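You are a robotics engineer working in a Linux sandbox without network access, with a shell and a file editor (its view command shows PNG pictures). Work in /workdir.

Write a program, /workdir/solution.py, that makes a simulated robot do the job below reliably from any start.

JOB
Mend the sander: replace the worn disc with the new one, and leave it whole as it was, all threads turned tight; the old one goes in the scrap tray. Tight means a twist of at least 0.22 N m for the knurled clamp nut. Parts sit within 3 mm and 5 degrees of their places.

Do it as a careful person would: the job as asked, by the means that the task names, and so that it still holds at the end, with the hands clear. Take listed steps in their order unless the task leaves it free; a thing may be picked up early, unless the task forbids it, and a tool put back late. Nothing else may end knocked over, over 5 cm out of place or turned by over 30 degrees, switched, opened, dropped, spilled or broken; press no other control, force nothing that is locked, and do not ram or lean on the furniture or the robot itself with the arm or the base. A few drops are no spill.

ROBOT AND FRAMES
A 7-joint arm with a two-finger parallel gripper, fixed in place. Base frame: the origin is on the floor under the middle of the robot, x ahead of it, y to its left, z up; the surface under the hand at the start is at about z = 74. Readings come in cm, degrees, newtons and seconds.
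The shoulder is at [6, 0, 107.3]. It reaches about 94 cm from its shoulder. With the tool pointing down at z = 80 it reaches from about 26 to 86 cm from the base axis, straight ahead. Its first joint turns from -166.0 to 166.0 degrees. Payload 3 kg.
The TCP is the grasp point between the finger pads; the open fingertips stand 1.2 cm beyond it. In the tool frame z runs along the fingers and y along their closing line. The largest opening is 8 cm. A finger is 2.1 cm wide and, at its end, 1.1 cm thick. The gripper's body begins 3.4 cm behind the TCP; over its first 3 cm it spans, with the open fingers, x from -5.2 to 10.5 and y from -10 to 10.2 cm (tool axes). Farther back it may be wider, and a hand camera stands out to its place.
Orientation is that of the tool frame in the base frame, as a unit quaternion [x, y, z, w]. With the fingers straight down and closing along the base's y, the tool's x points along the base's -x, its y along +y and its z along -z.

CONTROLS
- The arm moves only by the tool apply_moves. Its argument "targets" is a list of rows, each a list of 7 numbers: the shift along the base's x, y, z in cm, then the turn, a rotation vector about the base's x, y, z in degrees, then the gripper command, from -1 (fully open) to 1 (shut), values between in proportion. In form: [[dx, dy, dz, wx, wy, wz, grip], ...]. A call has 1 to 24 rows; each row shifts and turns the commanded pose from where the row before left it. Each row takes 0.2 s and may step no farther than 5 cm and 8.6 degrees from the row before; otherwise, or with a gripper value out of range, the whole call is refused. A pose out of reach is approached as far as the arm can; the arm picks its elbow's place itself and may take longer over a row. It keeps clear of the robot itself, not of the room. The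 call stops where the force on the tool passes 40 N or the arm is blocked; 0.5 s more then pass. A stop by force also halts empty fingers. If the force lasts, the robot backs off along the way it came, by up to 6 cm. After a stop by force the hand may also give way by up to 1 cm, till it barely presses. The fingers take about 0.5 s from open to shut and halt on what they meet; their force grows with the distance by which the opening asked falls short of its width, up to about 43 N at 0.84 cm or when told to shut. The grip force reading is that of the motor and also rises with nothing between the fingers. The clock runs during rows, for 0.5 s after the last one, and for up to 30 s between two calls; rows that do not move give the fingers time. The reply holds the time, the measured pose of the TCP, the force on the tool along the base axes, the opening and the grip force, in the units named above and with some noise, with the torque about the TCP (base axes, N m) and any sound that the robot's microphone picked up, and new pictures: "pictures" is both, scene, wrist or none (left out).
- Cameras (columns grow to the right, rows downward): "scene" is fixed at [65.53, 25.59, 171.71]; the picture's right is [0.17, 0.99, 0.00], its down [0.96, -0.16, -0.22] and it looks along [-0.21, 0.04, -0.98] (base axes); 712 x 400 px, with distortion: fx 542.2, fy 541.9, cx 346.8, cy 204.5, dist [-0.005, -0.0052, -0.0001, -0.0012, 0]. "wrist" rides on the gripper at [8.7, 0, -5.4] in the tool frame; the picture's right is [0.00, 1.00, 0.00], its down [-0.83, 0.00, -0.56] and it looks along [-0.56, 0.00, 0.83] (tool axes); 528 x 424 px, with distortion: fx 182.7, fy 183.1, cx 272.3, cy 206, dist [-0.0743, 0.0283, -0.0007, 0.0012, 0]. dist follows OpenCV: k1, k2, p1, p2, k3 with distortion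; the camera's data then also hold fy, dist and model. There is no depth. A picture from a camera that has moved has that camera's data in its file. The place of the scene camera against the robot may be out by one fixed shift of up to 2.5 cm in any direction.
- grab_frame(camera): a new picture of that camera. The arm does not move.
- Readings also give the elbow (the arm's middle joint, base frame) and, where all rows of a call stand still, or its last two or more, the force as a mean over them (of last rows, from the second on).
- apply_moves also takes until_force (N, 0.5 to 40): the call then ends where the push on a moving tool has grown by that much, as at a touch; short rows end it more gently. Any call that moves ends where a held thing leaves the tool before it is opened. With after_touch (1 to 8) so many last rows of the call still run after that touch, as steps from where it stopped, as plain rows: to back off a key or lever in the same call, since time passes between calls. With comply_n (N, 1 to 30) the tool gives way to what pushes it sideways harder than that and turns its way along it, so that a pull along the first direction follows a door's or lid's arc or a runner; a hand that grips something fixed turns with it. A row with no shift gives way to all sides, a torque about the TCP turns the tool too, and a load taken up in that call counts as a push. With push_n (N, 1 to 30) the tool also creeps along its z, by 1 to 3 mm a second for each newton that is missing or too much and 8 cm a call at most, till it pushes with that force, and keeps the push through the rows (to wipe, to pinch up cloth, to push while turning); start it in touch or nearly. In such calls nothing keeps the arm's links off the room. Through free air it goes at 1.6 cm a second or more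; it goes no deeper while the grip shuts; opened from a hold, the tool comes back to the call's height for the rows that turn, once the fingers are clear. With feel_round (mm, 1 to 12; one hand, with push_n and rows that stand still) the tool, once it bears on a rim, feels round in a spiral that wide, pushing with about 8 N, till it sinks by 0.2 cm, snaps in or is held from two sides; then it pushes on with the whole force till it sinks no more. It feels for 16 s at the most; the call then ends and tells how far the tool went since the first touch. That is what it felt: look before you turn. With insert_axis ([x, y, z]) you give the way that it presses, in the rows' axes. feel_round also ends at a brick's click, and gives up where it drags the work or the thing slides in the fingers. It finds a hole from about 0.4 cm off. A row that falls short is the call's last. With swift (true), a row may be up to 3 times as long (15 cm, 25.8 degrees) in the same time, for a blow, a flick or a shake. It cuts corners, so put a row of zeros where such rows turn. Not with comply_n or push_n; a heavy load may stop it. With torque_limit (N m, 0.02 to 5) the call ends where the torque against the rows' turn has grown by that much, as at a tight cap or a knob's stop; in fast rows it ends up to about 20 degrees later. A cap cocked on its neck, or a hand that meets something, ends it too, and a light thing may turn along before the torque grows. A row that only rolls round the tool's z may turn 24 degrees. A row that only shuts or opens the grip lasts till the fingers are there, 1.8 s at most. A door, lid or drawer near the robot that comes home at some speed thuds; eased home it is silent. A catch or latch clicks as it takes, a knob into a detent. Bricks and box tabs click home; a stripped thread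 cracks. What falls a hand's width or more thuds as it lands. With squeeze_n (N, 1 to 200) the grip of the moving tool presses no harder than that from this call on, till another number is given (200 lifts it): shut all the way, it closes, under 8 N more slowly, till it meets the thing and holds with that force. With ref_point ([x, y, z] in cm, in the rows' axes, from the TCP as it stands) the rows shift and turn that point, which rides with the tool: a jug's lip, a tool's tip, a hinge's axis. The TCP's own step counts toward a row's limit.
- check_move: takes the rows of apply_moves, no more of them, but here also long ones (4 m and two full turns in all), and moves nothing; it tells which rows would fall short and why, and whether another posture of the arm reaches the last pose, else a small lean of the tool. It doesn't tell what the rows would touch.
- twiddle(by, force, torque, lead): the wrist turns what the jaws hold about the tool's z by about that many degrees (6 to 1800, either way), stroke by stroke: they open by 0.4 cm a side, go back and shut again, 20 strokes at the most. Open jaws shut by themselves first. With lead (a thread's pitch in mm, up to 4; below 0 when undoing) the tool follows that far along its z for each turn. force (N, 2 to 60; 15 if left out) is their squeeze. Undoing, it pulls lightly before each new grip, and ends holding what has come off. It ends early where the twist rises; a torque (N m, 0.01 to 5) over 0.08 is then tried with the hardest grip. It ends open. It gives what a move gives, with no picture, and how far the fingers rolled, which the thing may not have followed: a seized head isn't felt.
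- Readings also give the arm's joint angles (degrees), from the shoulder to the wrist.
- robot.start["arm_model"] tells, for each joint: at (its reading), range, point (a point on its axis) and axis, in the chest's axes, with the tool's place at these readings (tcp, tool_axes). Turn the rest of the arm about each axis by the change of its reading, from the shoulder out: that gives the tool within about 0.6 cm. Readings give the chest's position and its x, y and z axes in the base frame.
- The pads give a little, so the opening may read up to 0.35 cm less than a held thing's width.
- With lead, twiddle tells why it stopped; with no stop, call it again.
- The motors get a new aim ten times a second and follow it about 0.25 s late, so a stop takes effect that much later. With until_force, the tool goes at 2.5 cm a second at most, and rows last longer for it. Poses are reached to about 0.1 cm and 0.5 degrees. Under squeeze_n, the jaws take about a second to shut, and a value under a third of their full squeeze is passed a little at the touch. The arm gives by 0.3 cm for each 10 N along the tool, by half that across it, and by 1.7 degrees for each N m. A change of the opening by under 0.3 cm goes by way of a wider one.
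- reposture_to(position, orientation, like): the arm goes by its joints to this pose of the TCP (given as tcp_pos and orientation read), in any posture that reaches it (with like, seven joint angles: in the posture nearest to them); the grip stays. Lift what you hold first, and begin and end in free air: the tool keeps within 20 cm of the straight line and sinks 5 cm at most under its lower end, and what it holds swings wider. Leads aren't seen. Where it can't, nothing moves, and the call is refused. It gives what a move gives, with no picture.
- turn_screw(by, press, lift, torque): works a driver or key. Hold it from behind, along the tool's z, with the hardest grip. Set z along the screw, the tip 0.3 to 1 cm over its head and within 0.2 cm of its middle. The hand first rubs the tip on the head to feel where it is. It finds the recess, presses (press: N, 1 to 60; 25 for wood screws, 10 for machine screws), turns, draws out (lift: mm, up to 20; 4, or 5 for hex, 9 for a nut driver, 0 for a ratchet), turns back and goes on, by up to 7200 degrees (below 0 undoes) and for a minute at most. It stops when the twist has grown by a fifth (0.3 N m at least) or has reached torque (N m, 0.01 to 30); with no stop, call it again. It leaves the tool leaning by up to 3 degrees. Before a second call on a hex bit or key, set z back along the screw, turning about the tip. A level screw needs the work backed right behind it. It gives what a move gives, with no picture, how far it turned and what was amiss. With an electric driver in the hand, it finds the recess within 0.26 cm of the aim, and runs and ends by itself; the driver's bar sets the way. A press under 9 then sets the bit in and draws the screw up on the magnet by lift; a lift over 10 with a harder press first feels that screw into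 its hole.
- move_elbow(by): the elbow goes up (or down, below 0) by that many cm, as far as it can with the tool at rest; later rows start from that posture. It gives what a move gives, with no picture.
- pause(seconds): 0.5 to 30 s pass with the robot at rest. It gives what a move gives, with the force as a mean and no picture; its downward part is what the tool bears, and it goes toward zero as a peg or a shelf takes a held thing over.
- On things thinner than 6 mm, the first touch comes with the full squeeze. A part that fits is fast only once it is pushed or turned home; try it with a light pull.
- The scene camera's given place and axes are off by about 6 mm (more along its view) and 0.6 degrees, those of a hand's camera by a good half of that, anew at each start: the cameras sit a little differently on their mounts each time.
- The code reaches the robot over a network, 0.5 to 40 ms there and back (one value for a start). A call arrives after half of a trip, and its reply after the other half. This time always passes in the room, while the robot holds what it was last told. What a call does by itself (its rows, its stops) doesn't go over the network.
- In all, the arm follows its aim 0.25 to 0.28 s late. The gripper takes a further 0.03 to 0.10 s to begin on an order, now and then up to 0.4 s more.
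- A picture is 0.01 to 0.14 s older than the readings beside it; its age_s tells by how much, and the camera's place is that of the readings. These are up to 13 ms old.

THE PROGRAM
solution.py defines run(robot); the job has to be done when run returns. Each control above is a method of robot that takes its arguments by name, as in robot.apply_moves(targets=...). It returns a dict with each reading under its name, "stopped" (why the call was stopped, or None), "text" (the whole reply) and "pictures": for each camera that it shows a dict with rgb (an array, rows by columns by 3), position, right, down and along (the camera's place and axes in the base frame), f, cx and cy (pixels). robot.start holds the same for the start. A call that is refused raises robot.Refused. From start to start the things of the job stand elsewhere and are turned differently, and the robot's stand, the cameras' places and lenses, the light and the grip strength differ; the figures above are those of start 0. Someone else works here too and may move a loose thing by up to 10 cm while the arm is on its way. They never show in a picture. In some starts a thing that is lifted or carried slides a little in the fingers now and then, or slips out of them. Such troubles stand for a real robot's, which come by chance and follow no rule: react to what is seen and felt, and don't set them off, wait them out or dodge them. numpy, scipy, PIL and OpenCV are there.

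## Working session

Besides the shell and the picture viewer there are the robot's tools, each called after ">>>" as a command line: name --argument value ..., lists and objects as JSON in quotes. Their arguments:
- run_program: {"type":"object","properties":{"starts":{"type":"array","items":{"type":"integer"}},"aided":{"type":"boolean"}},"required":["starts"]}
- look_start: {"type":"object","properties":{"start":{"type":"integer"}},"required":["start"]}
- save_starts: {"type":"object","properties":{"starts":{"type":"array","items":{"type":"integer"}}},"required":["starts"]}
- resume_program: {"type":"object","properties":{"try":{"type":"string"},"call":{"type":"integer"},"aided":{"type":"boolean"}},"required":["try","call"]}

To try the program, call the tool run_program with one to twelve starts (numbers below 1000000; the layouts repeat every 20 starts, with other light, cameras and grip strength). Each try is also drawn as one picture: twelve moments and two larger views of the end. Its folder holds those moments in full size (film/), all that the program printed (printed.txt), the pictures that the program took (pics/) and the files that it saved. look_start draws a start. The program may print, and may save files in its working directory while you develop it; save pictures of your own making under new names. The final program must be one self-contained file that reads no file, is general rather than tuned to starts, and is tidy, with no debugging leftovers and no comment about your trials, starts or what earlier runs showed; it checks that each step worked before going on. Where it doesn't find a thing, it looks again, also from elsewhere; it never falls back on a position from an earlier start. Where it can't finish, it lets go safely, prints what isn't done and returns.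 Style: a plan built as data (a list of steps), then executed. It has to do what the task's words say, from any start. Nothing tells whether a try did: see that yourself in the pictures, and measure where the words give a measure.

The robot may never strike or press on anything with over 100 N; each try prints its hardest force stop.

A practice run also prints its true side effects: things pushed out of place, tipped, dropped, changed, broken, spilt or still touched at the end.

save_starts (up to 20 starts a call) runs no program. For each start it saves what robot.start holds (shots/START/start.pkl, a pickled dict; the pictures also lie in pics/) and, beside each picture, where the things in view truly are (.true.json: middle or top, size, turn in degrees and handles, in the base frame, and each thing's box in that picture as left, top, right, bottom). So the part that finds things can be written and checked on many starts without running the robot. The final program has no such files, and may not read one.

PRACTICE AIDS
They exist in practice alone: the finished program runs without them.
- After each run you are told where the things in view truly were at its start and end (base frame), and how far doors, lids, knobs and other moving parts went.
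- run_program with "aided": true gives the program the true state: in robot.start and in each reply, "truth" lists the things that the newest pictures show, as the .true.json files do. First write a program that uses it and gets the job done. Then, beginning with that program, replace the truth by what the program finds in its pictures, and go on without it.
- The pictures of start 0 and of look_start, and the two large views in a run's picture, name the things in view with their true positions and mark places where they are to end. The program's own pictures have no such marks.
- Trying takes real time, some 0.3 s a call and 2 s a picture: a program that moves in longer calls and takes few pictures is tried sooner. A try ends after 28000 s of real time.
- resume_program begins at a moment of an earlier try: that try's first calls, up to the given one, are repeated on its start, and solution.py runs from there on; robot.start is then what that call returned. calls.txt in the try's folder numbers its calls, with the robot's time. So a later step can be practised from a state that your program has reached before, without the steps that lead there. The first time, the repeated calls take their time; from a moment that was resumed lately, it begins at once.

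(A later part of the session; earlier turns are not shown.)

```bash
cd /workdir; ls; cat dev/build.sh; wc -l dev/src/*.py; cat dev/src/1_head.py dev/src/2_view.py
```

```text
__pycache__
dev
pics
runs
shots
solution.py
start0
#!/bin/bash
# build.sh [final | extra files...]
cd /workdir/dev
if [ "$1" = final ]; then cat src/[1-5]_*.py > ../solution.py; else cat src/[1-5]_*.py wrap.py "$@" > ../solution.py; fi
python -m py_compile ../solution.py && wc -l ../solution.py
  138 dev/src/1_head.py
  168 dev/src/2_view.py
  221 dev/src/3_parts.py
  206 dev/src/4_arm.py
  558 dev/src/5_job.py
 1291 total
"""Mend the sander: swap its worn disc for the new one and turn the clamp nut tight.

Lengths are in cm and angles in degrees, in the robot's base frame. The job is the list
PLAN at the end of this file; every step checks its own outcome and raises Setback if it
went wrong, upon which the hand is made safe and the step begins again by looking.
"""
from collections import namedtuple

import cv2
import numpy as np
from scipy.ndimage import gaussian_filter1d
from scipy.optimize import least_squares, minimize
from scipy.spatial.transform import Rotation

# The parts
DISC_RADIUS, DISC_HEIGHT, PLATE_THICKNESS, HUB_RADIUS = 5.0, 2.8, 1.15, 2.2
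LABEL_INNER, LABEL_OUTER = 0.92, 2.09
NUT_RADIUS, NUT_HEIGHT, NUT_BORE, LEAD = 1.65, 1.8, 0.57, 0.15
COLLAR_RADIUS, COLLAR_HEIGHT = 1.12, 0.65  # the narrow underside of the nut
NUT_GRIP_ON_SPINDLE = 1.5  # the TCP above the nut's underside
TRAY_WIDTH, TRAY_LENGTH = 15.0, 20.0
BODY_RADIUS, BASE_HALF_WIDTH = 4.4, 7.0
UPSIDE_DOWN = 140.0  # the tilt beyond which a disc lies on its hub

# Heights, corrected as a whole by a touch on the nut (see Arm.datum)
BENCH = 74.0
BASE_TOP, TRAY_FLOOR, TRAY_RIM = BENCH + 0.8, BENCH + 0.4, BENCH + 6.0
SEAT, SPINDLE_TIP = BENCH + 9.4, BENCH + 13.2
NUT_SEAT = SEAT + DISC_HEIGHT
NUT_TOP = NUT_SEAT + NUT_HEIGHT
TRAVEL = NUT_TOP + 5.0

# The robot
FINGERTIP, WIDEST = 1.2, 8.0
MOST_SLIDE = 1.6  # how far a part can slide down in the fingers and still be held
ARM_LENGTH, WRIST_HEIGHT, WRIST_OFFSET = 71.9, 20.7, 8.8
PITCH_RANGE = (-24.0, 56.0)  # how far the hand can lean with its fingertips at the bench
YAW_RANGE = (-95.0, 185.0)  # about the direction in which the arm reaches out

# Looking at a place from all sides: (the hand's yaw from the outward direction, the slant of the line of sight)
STANDPOINTS = ((-90, 30), (-45, 43), (0, 30), (45, 43), (90, 30), (135, 43), (180, 30))

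# Turning a disc over: the TCP's way, as (ahead of the disc's middle, above the bench, the hand's roll)
SCOOPING = ((-3.4, 4.25, 39.0), (-1.4, 4.25, 39.0), (-1.25, 6.6, 53.0))
TIPPING = ((-0.1, 10.1, 28.0), (1.0, 11.1, 0.0), (2.1, 10.5, -22.0))

SNUG, TIGHT = 0.16, 0.29  # N m; tight leaves a margin over the 0.22 that are asked for
ATTEMPTS = 12

UP = np.array([0.0, 0.0, 1.0])
POINTING_DOWN = Rotation.from_quat([0, 1, 0, 0])

Pose = namedtuple("Pose", "foot axis")  # the middle of a part's underside, and its own "up"
Fixture = namedtuple("Fixture", "centre heading")
Grasp = namedtuple("Grasp", "position attitude opening width misfit")


class Setback(Exception):
    """A step went otherwise than planned."""


class Impasse(Setback):
    """A setback that another attempt is unlikely to overcome."""


# ---------------------------------------------------------------- geometry

def direction(angle):
    angle = np.radians(angle)
    return np.stack([np.cos(angle), np.sin(angle), np.zeros_like(angle)], axis=-1)


def bearing(vector):
    return np.degrees(np.arctan2(vector[..., 1], vector[..., 0]))


def spokes(count):
    return direction(np.arange(count) * 360.0 / count)


def at_height(point, z):
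    return np.array([point[0], point[1], z], float)


def apart(a, b):
    """Distance as seen from above."""
    return np.linalg.norm((a - b)[..., :2], axis=-1)


def normalised(vectors):
    return vectors / np.maximum(np.linalg.norm(vectors, axis=-1, keepdims=True), 1e-9)


def dot(a, b):
    return np.sum(a * b, axis=-1)


def tilt(axis):
    return np.degrees(np.arccos(np.clip(axis[..., 2], -1, 1)))


def spokes_round(axes, count):
    """Unit vectors at right angles to each axis: (..., count, 3)."""
    first = normalised(np.cross(axes, [0.8, 0.6, 0.01]))[..., None, :]
    second = np.cross(axes[..., None, :], first)
    flat = spokes(count)
    return first * flat[:, :1] + second * flat[:, 1:2]


def cylinder(pose, radius, heights, count=24):
    ring = pose.foot + radius * spokes_round(pose.axis, count)
    return np.concatenate([ring + height * pose.axis for height in heights])


def grid(centre, half_width, step):
    offsets = np.arange(-half_width, half_width + step / 2, step)
    x, y = np.meshgrid(offsets, offsets)
    return centre + np.stack([x, y, np.zeros_like(x)], axis=-1)


def rectangle(fixture, width, length, z, per_side=1):
    """Points on the outline of a level rectangle whose width lies along the heading."""
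    across, along = direction(fixture.heading) * width / 2, direction(fixture.heading + 90) * length / 2
    corners = at_height(fixture.centre, z) + np.array([across + along, along - across, -across - along, across - along])
    return np.linspace(corners, np.roll(corners, -1, axis=0), per_side, endpoint=False).reshape(-1, 3)


def outside(points, fixture, width, length):
    """How far points lie outside such a rectangle, seen from above (below 0: inside)."""
    offsets = points - fixture.centre
    return np.maximum(abs(offsets @ direction(fixture.heading)) - width / 2,
                      abs(offsets @ direction(fixture.heading + 90)) - length / 2)


def ramp(values, zero, one):
    return np.clip((values - zero) / (one - zero), 0, 1)


# ---------------------------------------------------------------- pictures

class View:
    """A picture, its colour classes (0 to 1 for each pixel) and the camera that took it."""

    def __init__(self, picture, datum=0.0, mount=np.zeros(6), fingertip=None):
        self.picture, self.datum = picture, datum
        self.remount(mount)
        rgb = picture["rgb"].astype(np.float32)
        if fingertip is not None:
            rgb = rgb[:int(self.project(fingertip)[1]) - 6]
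        pixels = rgb[::4, ::4].reshape(-1, 3)
        pixels = pixels[np.argsort(np.ptp(pixels, axis=1) / (pixels.max(axis=1) + 1))[:len(pixels) * 2 // 3]]
        white = np.median(pixels[pixels.sum(axis=1) >= np.median(pixels.sum(axis=1))], axis=0)
        r, g, b = np.moveaxis(rgb / np.maximum(white, 1), 2, 0)
        self.light = (r + g + b) / 3
        redness, yellowness = (r - g) / (self.light + 0.1), (g - b) / (self.light + 0.1)
        self.red = ramp(redness, 0.4, 0.7) * ramp(yellowness, 0.45, 0.3)
        self.green = ramp(redness, -0.15, -0.4)
        self.yellow = ramp(yellowness, 0.3, 0.5) * ramp(redness, -0.1, 0.1)
        self.dark = ramp(self.light, 0.34, 0.24) * ramp(redness, 0.6, 0.3)
        self.brown = (ramp(cv2.GaussianBlur(yellowness, (0, 0), 1.0), 0.025, 0.06) * ramp(abs(redness), 0.3, 0.2)
                      * ramp(self.light, 0.7, 0.55))
        self.grey = 1 - np.max([self.red, self.green, self.yellow, self.dark, self.brown], axis=0)

    def remount(self, mount):
        """Corrects the camera's stated place by a shift and a turn, both in its own axes."""
        axes = np.array([self.picture[name] for name in ("right", "down", "along")], float)
        self.origin = np.array(self.picture["position"], float) - self.datum * UP + mount[:3] @ axes
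        self.axes = Rotation.from_rotvec(mount[3:], degrees=True).as_matrix() @ axes

    def project(self, points):
        lens = self.picture
        local = (points - self.origin) @ self.axes.T
        x, y = (np.clip(local[..., i] / np.maximum(local[..., 2], 1e-3), -2.5, 2.5) for i in (0, 1))
        k1, k2, p1, p2, k3 = lens.get("dist", np.zeros(5))
        rr = x * x + y * y
        radial = 1 + rr * (k1 + rr * (k2 + rr * k3))
        u = x * radial + 2 * p1 * x * y + p2 * (rr + 2 * x * x)
        v = y * radial + 2 * p2 * x * y + p1 * (rr + 2 * y * y)
        return np.stack([lens["f"] * u + lens["cx"], lens.get("fy", lens["f"]) * v + lens["cy"]], axis=-1)

    def scale(self, point):
        """Pixels to the cm at a point."""
        return self.picture["f"] / np.linalg.norm(point - self.origin)

    def sample(self, image, points, beyond=0.0):
        pixels = self.project(points).astype(np.float32).reshape(-1, points.shape[-2], 2)
        values = cv2.remap(image, pixels, None, cv2.INTER_LINEAR, borderValue=(beyond,) * 4)
        return values.reshape(points.shape[:-1] + image.shape[2:])

    def shows(self, points):
        return self.sample(np.ones_like(self.light), points)

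    def silhouette(self, points):
        """The pixels that the convex hull of some points covers."""
        mask = np.zeros_like(self.light)
        hull = cv2.convexHull(np.round(np.clip(self.project(points), -2000, 2000) * 16).astype(np.int32))
        return cv2.fillConvexPoly(mask, hull, 1.0, shift=4)


def match_rings(view, pattern, centre, half_width):
    """Where level rings of colour, each (colour, radius, height), are best seen: (score, place)."""
    places = grid(at_height(centre, 0), half_width, 0.5)
    score = np.ones(places.shape[:2])
    for colour, radius, height in pattern:
        score *= np.mean([view.sample(getattr(view, colour), places + radius * spoke + height * UP)
                          for spoke in spokes(12)], axis=0)
    best = np.unravel_index(score.argmax(), score.shape)
    peak = (score >= 0.7 * score[best]) & (apart(places, places[best]) < 1.5)
    return score[best], places[peak].mean(axis=0)


SANDER_PATTERN = (("grey", 1.1, NUT_TOP), ("dark", 3.0, SEAT + PLATE_THICKNESS), ("brown", 4.4, SEAT + PLATE_THICKNESS))
MENDED_PATTERN = (("grey", 1.1, NUT_TOP), ("green", 1.85, NUT_SEAT), ("dark", 4.4, SEAT + PLATE_THICKNESS))
NEW_DISC_PATTERN = (("green", 1.5, BENCH + DISC_HEIGHT), ("dark", 4.0, BENCH + PLATE_THICKNESS), ("grey", 6.2, BENCH))


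def sander_heading(views, axis):
    """The direction of the brass air inlet; the yellow lock knob is a quarter turn clockwise of it."""
    headings = np.arange(0.0, 360.0, 2.0)
    inlets = at_height(axis, BENCH + 4.5) + 7.0 * direction(headings)
    knobs = at_height(axis, BENCH + 8.0) + 5.4 * direction(headings - 90)
    seen = sum(view.sample(cv2.GaussianBlur(view.yellow, (0, 0), 0.4 * view.scale(inlets[0])), places)
               for view in views for places in (inlets, knobs))
    return headings[seen.argmax()]


def fit_tray(views, near):
    """Fits a box to the largest red patch within sight of a place; None if there is none in good view."""
    places = grid(at_height(near, TRAY_RIM - 1), 45, 0.5)
    red = max((view.sample(view.red, places) > 0.5 for view in views), key=np.sum)
    count, labels, stats, _ = cv2.connectedComponentsWithStats(red.astype(np.uint8))
    if count < 2:
        return None
    patch = places[labels == 1 + stats[1:, cv2.CC_STAT_AREA].argmax()]
    middle, _, turn = cv2.minAreaRect(patch[:, :2].astype(np.float32))

    def outlines(x):
        tray = Fixture(at_height(x, BENCH), x[2])
        corners = np.r_[rectangle(tray, TRAY_WIDTH, TRAY_LENGTH, TRAY_RIM),
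                        rectangle(tray, TRAY_WIDTH - 1, TRAY_LENGTH - 1, BENCH)]
        return [view.silhouette(corners) for view in views]

    def misfit(x):
        return -sum(np.sum(mask * (view.red - view.grey)) for view, mask in zip(views, outlines(x)))

    guesses = [np.array([*middle, turn + quarter]) for quarter in (0, 90)]
    best = min((minimize(misfit, guess, method="Nelder-Mead", options=dict(
        initial_simplex=guess + np.diag([2, 2, 6], 1)[:, 1:], xatol=0.1, fatol=np.inf)) for guess in guesses),
        key=lambda result: result.fun)
    tray = Fixture(at_height(best.x, BENCH), best.x[2])
    in_sight = max(view.shows(rectangle(tray, TRAY_WIDTH, TRAY_LENGTH, TRAY_RIM, 8)).mean() for view in views)
    return tray if in_sight > 0.55 and -best.fun > 0.5 * sum(mask.sum() for mask in outlines(best.x)) else None


def edge_rays(view, centre, circle, window):
    """Rays, in the camera's axes, to the edge of a level circle, sought within a window of its radius.

    A circle is (image, radius, height, the sign of the step outwards, whether only its far side shows).
    """
    image, radius, height, sign, far_side_only = circle
    centre, outwards = at_height(centre, height), spokes(48)
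    if far_side_only:
        outwards = outwards[outwards @ (view.origin - centre) < radius]
    step = 0.25 / view.scale(centre)
    reach = min(window, 0.6 * radius) + 8 * step
    radii = radius + np.arange(-reach, reach, step)
    profiles = view.sample(getattr(view, image), centre + outwards[:, None] * radii[:, None], np.nan)
    slopes = np.nan_to_num(sign * gaussian_filter1d(profiles, 3, axis=1, order=1, mode="nearest"))[:, 7:-7]
    peak = slopes.argmax(axis=1)
    inner = np.clip(peak, 1, slopes.shape[1] - 2)
    before, top, after = (slopes[np.arange(len(peak)), inner + i] for i in (-1, 0, 1))
    found = radii[7:-7][inner] + step * 0.5 * (before - after) / np.minimum(before - 2 * top + after, -1e-9)
    rays = (centre + outwards * found[:, None] - view.origin) @ view.axes.T
    return rays[(peak == inner) & (top > 0.003)]


def fit_circles(views, centre, circles, calibrate=False):
    """The common centre of level circles; with calibrate, also the hand camera's true mount."""
    x = nominal = np.r_[centre[:2], [circle[1] for circle in circles], np.zeros(6 * calibrate)]
    stiffness = np.r_[0, 0, np.ones(len(circles)), np.full(6 * calibrate, 1.5)]

    def residuals(x, edges):
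        if calibrate:
            for view in views:
                view.remount(x[-6:])
        errors = [stiffness * (x - nominal)]
        for view, index, rays in edges:
            middle, rays = at_height(x, circles[index][2]), rays @ view.axes
            hits = view.origin + rays * (middle[2] - view.origin[2]) / rays[:, 2:]
            errors.append((apart(hits, middle) - x[2 + index]) * view.scale(middle))
        return np.concatenate(errors)

    for window in (0.8, 0.4, 0.25, 0.15):
        edges = [(view, index, edge_rays(view, x, circle, window))
                 for view in views for index, circle in enumerate(circles)]
        if sum(len(rays) for _, _, rays in edges) < 16 * len(views):
            raise Setback("the outline is not clear enough to be measured")
        x = least_squares(residuals, x, args=(edges,), loss="soft_l1", f_scale=0.4).x
        residuals(x, edges)
    return at_height(x, centre[2]), x[2 + len(circles):]


SANDER_CIRCLES = (("light", DISC_RADIUS, SEAT + PLATE_THICKNESS, 1, True),
                  ("light", NUT_RADIUS, NUT_TOP, -1, True), ("light", NUT_BORE, NUT_TOP, 1, False))
```

```bash
cd /workdir; cat dev/src/3_parts.py
```

```text
# ---------------------------------------------------------------- loose parts, lying any way up

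def outline(view, middles, axes, radius, half_height, count=20):
    """Points on the outlines of many cylinders as a view sees them, and the way out of each."""
    sight = normalised(middles - view.origin)[:, None]
    radial, axes = spokes_round(axes, count), axes[:, None]
    outwards = normalised(np.cross(np.cross(axes, radial), sight))
    outwards *= np.sign(dot(outwards, radial))[..., None]
    return middles[:, None] + radius * radial + half_height * axes * np.sign(dot(outwards, axes))[..., None], outwards


def facing(view, middles, axes):
    return dot(axes, normalised(view.origin - middles))


class Part:
    """A round part of the job. Subclasses say how well pictures bear out a pose of it."""

    def __init__(self):
        self.pose = None      # where it is known to lie
        self.last_seen = None
        self.fallen = False

    def place(self, pose):
        self.pose, self.last_seen = pose, pose.foot + self.middle * pose.axis

    def score(self, views, evidence, middles, axes):
        """The mean fit over the views, each counted by how much it can tell."""
        fits = np.array([self.fit(view, found, middles, axes) for view, found in zip(views, evidence)])
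        weights = np.array([view.shows(middles) * self.legibility(facing(view, middles, axes)) for view in views])
        return (fits * weights).sum(axis=0) / np.maximum(weights.sum(axis=0), 0.4 * len(views))

    @staticmethod
    def legibility(turned):
        """How much a picture tells of the part, given how far its top is turned towards the camera."""
        return 1.0

    def search(self, views, others, near, half_width):
        """The likeliest pose near a place, in any attitude: (score, pose)."""
        evidence = [self.evidence(view, others) for view in views]
        places = np.array([grid(at_height(near, z), half_width, 0.5) for z in np.arange(BENCH + 1, NUT_TOP + 2)])
        hints = sum(view.sample(self.hint(view, found, view.scale(at_height(near, BENCH + 2))), places)
                    for view, found in zip(views, evidence))
        results = []
        for _ in range(self.guesses):
            guess = places[np.unravel_index(hints.argmax(), hints.shape)]
            hints[np.linalg.norm((places - guess) * [1, 1, 0.4], axis=-1) < 0.6 * self.radius + 0.5] = -np.inf
            results.append(self.refine(views, evidence, guess))
        return max(results, key=lambda result: result[0])

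    def refine(self, views, evidence, guess):
        """Breeds poses round a guess, keeping the best of each ever narrower generation."""
        random = np.random.default_rng(0)
        middles = np.tile(guess, (40, 1))
        axes = np.r_[np.tile(UP, (8, 1)), normalised(random.normal(size=(32, 3)))]
        for spread in np.geomspace(0.3, 0.012, 14):
            middles = np.r_[middles, np.repeat(middles, 12, axis=0)
                            + random.normal(size=(480, 3)) * spread * self.radius * [1, 1, 1.5]]
            axes = np.r_[axes, normalised(np.repeat(axes, 12, axis=0) + random.normal(size=(480, 3)) * spread * 1.2)
                         * random.choice([1, 1, 1, -1], size=(480, 1))]
            lowest = BENCH - 0.2 + self.radius * np.hypot(axes[:, 0], axes[:, 1]) + self.middle * abs(axes[:, 2])
            middles[:, 2] = np.maximum(middles[:, 2], lowest)
            scores = self.score(views, evidence, middles, axes)
            best = np.argsort(-scores)[:40]
            middles, axes = middles[best], axes[best]
        return scores.max(), Pose(middles[0] - self.middle * axes[0], axes[0])

    def at_rest(self, pose):
        """A pose close to one in which the part rests on the bench is taken to be that one."""
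        middle = pose.foot + self.middle * pose.axis
        for angle, height in ((0, self.middle), (90, self.radius), (180, self.height - self.middle)):
            if abs(tilt(pose.axis) - angle) < self.tilt_error and abs(middle[2] - BENCH - height) < 0.4:
                axis = np.cos(np.radians(angle)) * UP + np.sin(np.radians(angle)) * direction(bearing(pose.axis))
                return Pose(at_height(middle, BENCH + height) - self.middle * axis, axis)
        return pose

    def confirm(self, view, others):
        """The pose, shifted a little to where one picture shows it best; None if that shows it to be gone."""
        if self.legibility(facing(view, self.last_seen, self.pose.axis)) < 0.9:
            return self.pose
        middles = grid(self.last_seen, 1.2, 0.1).reshape(-1, 3)
        scores = self.score([view], [self.evidence(view, others)], middles, np.tile(self.pose.axis, (len(middles), 1)))
        if scores.max() < self.glimpse_score:
            return None
        return Pose(middles[scores >= scores.max() - 0.02].mean(axis=0) - self.middle * self.pose.axis, self.pose.axis)


class Disc(Part):
    radius, height, middle = DISC_RADIUS, DISC_HEIGHT, PLATE_THICKNESS / 2
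    grip_height, grip_width, opening = 2.75, 2 * HUB_RADIUS, 7.0
    guesses, glimpse_score, least_score, tilt_error = 3, 0.38, 0.45, 5

    def __init__(self, name, label_colour, rim_colour):
        super().__init__()
        self.name, self.label_colour, self.rim_colour = name, label_colour, rim_colour

    @staticmethod
    def surface(pose):
        return np.r_[cylinder(pose, DISC_RADIUS, (0, PLATE_THICKNESS)),
                     cylinder(pose, 3.6, (PLATE_THICKNESS,), 16), cylinder(pose, HUB_RADIUS, (DISC_HEIGHT,), 12)]

    def grasp(self, attitude, closing, backwards):
        """By the hub or, if the disc stands on edge, by the rim; None if neither suits the attitude."""
        foot, axis = self.pose
        skew = np.degrees(np.arcsin(min(abs(closing @ axis), 1)))
        if skew < 9 and backwards @ axis > 0.9:
            misfit = skew + 0.5 * np.degrees(np.arccos(min(backwards @ axis, 1)))
            return Grasp(foot + self.grip_height * axis, attitude, self.opening, self.grip_width, misfit)
        if skew > 62:
            rim = foot + self.middle * axis + 4.0 * normalised(backwards - (backwards @ axis) * axis)
            return Grasp(rim, attitude, 4.0, PLATE_THICKNESS, 90 - skew)
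        return None

    def circles(self):
        top = self.pose.foot[2] + DISC_HEIGHT
        return (self.label_colour, LABEL_OUTER, top, -1, False), (self.label_colour, LABEL_INNER, top, 1, False)

    def evidence(self, view, others):
        """For each pixel, whether it shows the disc and whether the label: 1 yes, -1 no, 0 can't tell."""
        colour = getattr(view, self.label_colour)
        taken = np.max([view.silhouette(points) for points in others], axis=0)
        body = np.maximum(colour, view.dark * (1 - taken)) - view.grey - 0.6 * view.red
        return cv2.GaussianBlur(body, (0, 0), 1.0), cv2.GaussianBlur(2 * colour - 1, (0, 0), 1.0)

    def hint(self, view, evidence, scale):
        body, label = np.maximum(evidence[0], 0), np.maximum(evidence[1], 0)
        return sum(cv2.GaussianBlur(image, (0, 0), 2 * scale) - cv2.GaussianBlur(image, (0, 0), 6 * scale)
                   for image in (body, label))

    def fit(self, view, evidence, middles, axes):
        body, label = evidence
        points, outwards = outline(view, middles, axes, DISC_RADIUS, self.middle)
        edge = (view.sample(body, points - 0.35 * outwards) - view.sample(body, points + 0.35 * outwards)).mean(axis=1) / 2
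        ring = spokes_round(axes, 10)
        plate = view.sample(body, middles[:, None] + 3.6 * ring).mean(axis=1)
        hub_top = (middles + (DISC_HEIGHT - self.middle) * axes)[:, None] + 1.6 * ring
        hub = np.where(facing(view, middles, axes) > 0.15, view.sample(label, hub_top).mean(axis=1),
                       0.7 * view.sample(body, hub_top).mean(axis=1))
        rim = view.sample(getattr(view, self.rim_colour), points - 0.6 * outwards).mean(axis=1)
        return (0.5 * edge + 0.25 * plate + 0.25 * hub) * (0.4 + 0.6 * ramp(rim, 0.1, 0.6))


class Nut(Part):
    name = "clamp nut"
    radius, height, middle = NUT_RADIUS, NUT_HEIGHT, NUT_HEIGHT / 2
    grip_height, grip_width, opening = 1.6, 2 * NUT_RADIUS, 5.6
    guesses, glimpse_score, least_score, tilt_error = 10, 0.40, 0.50, 18

    @staticmethod
    def surface(pose):
        return np.r_[cylinder(pose, COLLAR_RADIUS, (0,), 8), cylinder(pose, NUT_RADIUS, (COLLAR_HEIGHT, NUT_HEIGHT), 12)]

    def grasp(self, attitude, closing, backwards):
        """Across the knurl, best from the side that lets the hand turn the nut farthest towards upright.

        The last resort is to close on it askew, which turns it square to the fingers one way or the other.
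        """
        foot, axis = self.pose
        skew = np.degrees(np.arcsin(min(abs(closing @ axis), 1)))
        knurl = foot + (COLLAR_HEIGHT + NUT_HEIGHT) / 2 * axis
        tips = FINGERTIP * backwards[2] + 1.05 * np.hypot(*backwards[:2]) + 3.0 * abs(closing[2])
        z = max(foot[2] + self.grip_height * (axis[2] > 0.9), knurl[2] + 0.35, self.surface(self.pose)[:, 2].min() + tips + 0.25)
        if skew > 13:
            width, misfit = self.grip_width if skew < 45 else NUT_HEIGHT, 300 + min(skew, 90 - skew)
        else:
            laid = righted(attitude.rotation().inv().apply(axis), attitude.yaw)
            left_over = tilt((laid.rotation() * attitude.rotation().inv()).apply(axis))
            width, misfit = self.grip_width, 0.5 * skew + 1.5 * max(left_over, 25)
        return Grasp(at_height(knurl, z), attitude, self.opening, width, misfit + 20 * (z - knurl[2]))

    def circles(self):
        return (("light", NUT_BORE, self.pose.foot[2] + NUT_HEIGHT, 1, False),)

    @staticmethod
    def legibility(turned):
        return 0.1 + 0.9 * ramp(abs(turned), 0.2, 0.45)

    def evidence(self, view, others):
        """The direction of the edge at each pixel, as a doubled angle, and the brightness."""
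        shade = np.log(cv2.GaussianBlur(view.light, (0, 0), 0.9) + 0.05)
        down, right = np.gradient(shade)
        strength = right ** 2 + down ** 2 + 0.015 ** 2
        return np.dstack([right ** 2 - down ** 2, 2 * right * down]) / strength[..., None], shade

    def hint(self, view, evidence, scale):
        down, right = np.mgrid[-2.2 * scale:2.2 * scale, -2.2 * scale:2.2 * scale]
        distance = np.hypot(right, down) + 1e-6
        weight = ramp(distance, 2.2 * scale, 1.7 * scale) / (distance + 0.5 * scale) / distance ** 2 / scale
        roundness = (cv2.filter2D(evidence[0][..., 0], -1, weight * (right ** 2 - down ** 2))
                     + cv2.filter2D(evidence[0][..., 1], -1, weight * 2 * right * down))
        return roundness * cv2.GaussianBlur(view.grey, (0, 0), scale)

    @staticmethod
    def edge_fit(view, directions, points):
        """How well the picture's edges run along closed curves of points."""
        pixels = view.project(points)
        right, down = np.moveaxis(normalised(np.roll(pixels, 1, axis=1) - np.roll(pixels, -1, axis=1)), -1, 0)
        seen = view.sample(directions, points)
        return seen[..., 0] * (down ** 2 - right ** 2) - seen[..., 1] * 2 * right * down

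    def fit(self, view, evidence, middles, axes):
        directions, shade = evidence
        turned, ring = facing(view, middles, axes), spokes_round(axes, 16)
        top_shows = (turned > 0)[:, None, None]
        top, shoulder, foot = ((middles + (height - self.middle) * axes)[:, None] for height in (NUT_HEIGHT, COLLAR_HEIGHT, 0))
        near_side = ramp(dot(ring, normalised(view.origin - middles)[:, None]), 0.0, 0.2)
        front = self.edge_fit(view, directions, np.where(top_shows, top, shoulder) + NUT_RADIUS * ring).mean(axis=1)
        back = (self.edge_fit(view, directions, np.where(top_shows, shoulder, top) + NUT_RADIUS * ring) * near_side).mean(axis=1)
        face, few = np.where(top_shows, top, foot), ring[:, ::2]
        bore = self.edge_fit(view, directions, face + NUT_BORE * few).mean(axis=1)
        inner, outer = (view.sample(shade, face + radius * few) for radius in (0.9, 1.3))
        contrast = inner.min(axis=1) - view.sample(shade, face)[:, 0]
        hole = ramp(abs(turned), 0.1, 0.4) * (0.2 * bore + 0.15 * ramp(contrast, 0.0, 0.2))
        stepped = ramp(abs(inner - outer).mean(axis=1), 0.02, 0.1)
        collar = self.edge_fit(view, directions, foot + COLLAR_RADIUS * ring)
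        way_up = np.where(turned > 0, 0.6 * (1 - stepped), collar.mean(axis=1) * stepped)
        profile = 2 * (collar * near_side).mean(axis=1) * ramp(turned, 0.6, 0.4) * (turned > 0)
        grey = view.sample(view.grey, top + 1.1 * few).mean(axis=1)
        return (0.35 * front + 0.25 * back + hole + 0.25 * np.maximum(way_up, profile)) * (0.3 + 0.7 * grey)
```

```bash
cd /workdir; cat dev/src/4_arm.py
```

```text
# ---------------------------------------------------------------- the arm

class Attitude(namedtuple("Attitude", "yaw pitch roll")):
    """The hand's attitude. Yaw is the way its back faces, away from its camera; pitch and roll lean it."""

    def rotation(self):
        return (Rotation.from_euler("z", self.yaw, degrees=True)
                * Rotation.from_rotvec([self.roll, self.pitch, 0], degrees=True) * POINTING_DOWN)

    def backwards(self):
        """The direction from the fingertips to the wrist."""
        return self.rotation().apply(-UP)


def upright(yaw):
    return Attitude(yaw, 0.0, 0.0)


def righted(axis, yaw):
    """The attitude in which to lay down a held part, whose axis is given in the tool's frame.

    The hand leans if the part is held on edge or upside down, so that it falls over towards upright.
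    """
    x, y, z = POINTING_DOWN.apply(axis)
    if z > 0.85:
        return upright(yaw)
    if abs(y) > 0.6:
        return Attitude(yaw, 0.0, 22.0 * np.sign(y))
    return Attitude(yaw, np.clip(-np.degrees(np.arctan2(x, z)), *PITCH_RANGE), 0.0)


def body_depth(axes):
    """How far the hand's body reaches below the TCP, given the tool's axes."""
    return -min(axes[2] @ (x, y, -3.4) for x in (-5.2, 10.5) for y in (-10.2, 10.2))


def box_distance(local, x, y, z):
    """The least distance of points in the tool's frame from a box, mirrored in y (below 0: inside it)."""
    gaps = np.stack([np.maximum(low - values, values - high) for values, (low, high)
                     in zip((local[..., 0], abs(local[..., 1]), local[..., 2]), (x, y, z))], axis=-1)
    return (np.linalg.norm(np.maximum(gaps, 0), axis=-1) + np.minimum(gaps.max(axis=-1), 0)).min(axis=-1)


def clearance(position, axes, opening, obstacles):
    """The room that the hand's body and its fingers have from some points and from the bench."""
    local = (obstacles - position) @ axes
    half = opening / 2
    body = min(box_distance(local, (-5.2, 10.5), (-10.2, 10.2), (-25, -3.4)), 3 * (position[2] - body_depth(axes) - BENCH) + 2)
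    tips = np.array([[x, y, FINGERTIP] for x in (-1.05, 1.05) for y in (-half - 1.1, half + 1.1)])
    fingers = min(box_distance(local, (-1.05, 1.05), (-half, half + 1.3), (-0.6, FINGERTIP)),
                  box_distance(local, (-1.2, 1.2), (-half, half + 2.4), (-3.4, -0.6)), position[2] + (tips @ axes[2]).min() - BENCH)
    return body, fingers


class Arm:
    """Moves the hand in straight lines and keeps watch over what it holds."""

    def __init__(self, robot):
        self.robot, self.reading = robot, robot.start
        self.shoulder = np.array(robot.start["chest position"]) + [6.0, 0.0, 0.0]
        self.datum = 0.0          # how much higher the work stands than the heights above say
        self.mount = np.zeros(6)  # the correction of the hand camera's place
        self.grip = -1.0
        self.held_width = None
        self.cramped = False      # whether a move has fallen short since the arm was last unwound

    @property
    def position(self):
        return np.array(self.reading["tcp_pos"], float) - self.datum * UP

    @property
    def rotation(self):
        return Rotation.from_quat(self.reading["orientation"])

    @property
    def attitude(self):
        turn = self.rotation * POINTING_DOWN.inv()
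        yaw = 2 * np.degrees(np.arctan2(*turn.as_quat()[2:]))
        roll, pitch, _ = (Rotation.from_euler("z", -yaw, degrees=True) * turn).as_rotvec(degrees=True)
        by_wrist = self.outward(self.position) - self.reading["joint angles"][6]
        return Attitude(yaw + 360 * round((by_wrist - yaw) / 360), pitch, roll)

    def outward(self, point):
        return bearing(point - self.shoulder)

    def yaws(self, point, step):
        return self.outward(point) + np.arange(YAW_RANGE[0], YAW_RANGE[1] + 1, step)

    def slack(self, position, backwards=UP):
        """How much the arm has to spare at a pose: in length, and between its wrist and the bench."""
        flange = position + WRIST_HEIGHT * backwards
        to_shoulder = self.shoulder - flange
        wrist = flange + WRIST_OFFSET * normalised(to_shoulder - (to_shoulder @ backwards) * backwards)
        return min(ARM_LENGTH - np.linalg.norm(wrist - self.shoulder), wrist[2] - BENCH - 10)

    def reaches(self, position, backwards=UP):
        """Whether a pose is in easy reach. A hand that leaned far towards a near shoulder would flip the wrist."""
        lean = -np.degrees(np.arcsin(backwards @ direction(self.outward(position))))
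        return self.slack(position, backwards) > 2 and lean < max(0.75 * (apart(position, self.shoulder) - 36), 1)

    def within_reach(self, position, backwards=UP):
        """A position above the work, drawn in or out as far as the arm needs it."""
        outward = direction(self.outward(position))
        position = position + outward * max(0.0, 27.0 - apart(position, self.shoulder))
        while self.slack(position, backwards) < 3 and apart(position, self.shoulder) > 40:
            position = position - outward
        return position

    def send(self, rows, **options):
        """Runs rows of shifts and turns; tells whether they were stopped."""
        targets = [[*map(float, row), self.grip] for row in rows]
        for first in range(0, len(targets), 24):
            self.reading = self.robot.apply_moves(targets=targets[first:first + 24], **options)
            if self.held_width and (self.reading["grip_width"] < 0.5 * self.held_width
                                    or "held thing" in (self.reading["stopped"] or "")):
                self.held_width = None
                raise Setback("it slipped out of the fingers")
            if self.reading["stopped"]:
                return True
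        return False

    def rows_to(self, position, attitude, step):
        start, shift = np.array(self.attitude), position - self.position
        change = np.array(attitude) - start
        count = int(max(np.linalg.norm(shift) / step, (abs(change[0]) + np.hypot(*change[1:])) / 8.0)) + 1
        rotations = [Attitude(*(start + change * i / count)).rotation() for i in range(count + 1)]
        return [[*shift / count, *(after * before.inv()).as_rotvec(degrees=True)]
                for before, after in zip(rotations, rotations[1:])]

    def approach(self, position, attitude, step=4.0):
        """Goes towards a pose through free air, as far as the arm can; tells whether it got there.

        A leaning hand is set upright for a wide turn, lest its wrist swing out of reach.
        """
        ends, poses = (self.attitude, attitude), [(position, attitude)] * 2
        if abs(ends[1].yaw - ends[0].yaw) > 30 and any(tilt(end.backwards()) > 5 for end in ends):
            halfway = self.within_reach((self.position + position) / 2)
            poses = [(halfway, upright(end.yaw)) for end in ends] + poses
        for pose in poses:
            if self.send(self.rows_to(*pose, step) + [np.zeros(6)]):
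                raise Setback("the hand met something on its way")
            if np.linalg.norm(self.position - position) < 0.8 and np.allclose(self.attitude, attitude, rtol=0, atol=3):
                return True
        self.cramped = True
        return False

    def move(self, position, attitude, step=4.0):
        if not self.approach(position, attitude, step):
            raise Setback("the arm fell short of its aim")

    def unwind(self):
        """Brings the raised arm back to its usual posture if its joints have strayed from that."""
        _, _, upper_arm, _, forearm, _, _ = self.reading["joint angles"]
        if self.cramped or abs(upper_arm) > 55 or abs(forearm) > 100:
            outward = float(self.outward(self.position))
            high = at_height(self.shoulder + 45 * direction(outward), TRAVEL + 19)
            self.approach(high, upright(self.attitude.yaw))
            self.cramped = False
            self.reading = self.robot.reposture_to(
                position=high.tolist(), orientation=upright(outward + 45).rotation().as_quat().tolist(),
                like=[outward, -18, 0, 129, 0, 68, -45])

    def settle(self, position, attitude, tolerance=0.04):
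        """Takes out the last millimetres of error."""
        for _ in range(5):
            if np.all(abs(self.position - position) <= (tolerance, tolerance, 2 * tolerance)):
                break
            self.send(self.rows_to(position, attitude, 1.0) + [np.zeros(6)] * 2)

    def feel(self, shift, force, step=0.15):
        """Shifts the hand gently until it meets that force; tells whether it did."""
        count = int(np.linalg.norm(shift) / step) + 1
        return self.send([[*shift / count, 0, 0, 0]] * count + [np.zeros(6)], until_force=force)

    def screw(self, angle, step, **options):
        """Turns about the vertical, anticlockwise from above, following the thread's lead."""
        count = int(np.ceil(abs(angle) / step))
        return self.send([[0, 0, LEAD * angle / 360 / count, 0, 0, angle / count]] * count + [np.zeros(6)], **options)

    def twist(self):
        """The torque about the vertical with the hand at rest, as a mean of several readings."""
        readings = []
        for _ in range(4):
            self.send([np.zeros(6)])
            readings.append(self.reading["ft_torque"][2])
        return np.mean(readings)

    def open(self, width=WIDEST):
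        self.held_width, self.grip = None, 1 - 2 * width / WIDEST
        self.send([np.zeros(6)] * 3)

    def shut(self, width):
        """Grips a thing of about that width."""
        self.grip = 1.0
        halted = all(self.send([np.zeros(6)] * 3) for _ in range(3))
        if halted or abs(self.reading["grip_width"] + 0.1 - width) > 0.45:
            raise Setback("the fingers did not close on it squarely")
        self.held_width = self.reading["grip_width"]

    def view(self, camera="wrist"):
        picture = self.robot.grab_frame(camera=camera)["pictures"][camera]
        if camera == "scene":
            return View(picture, self.datum)
        return View(picture, self.datum, self.mount, self.position + self.rotation.apply([1.05, 0, FINGERTIP]))
```

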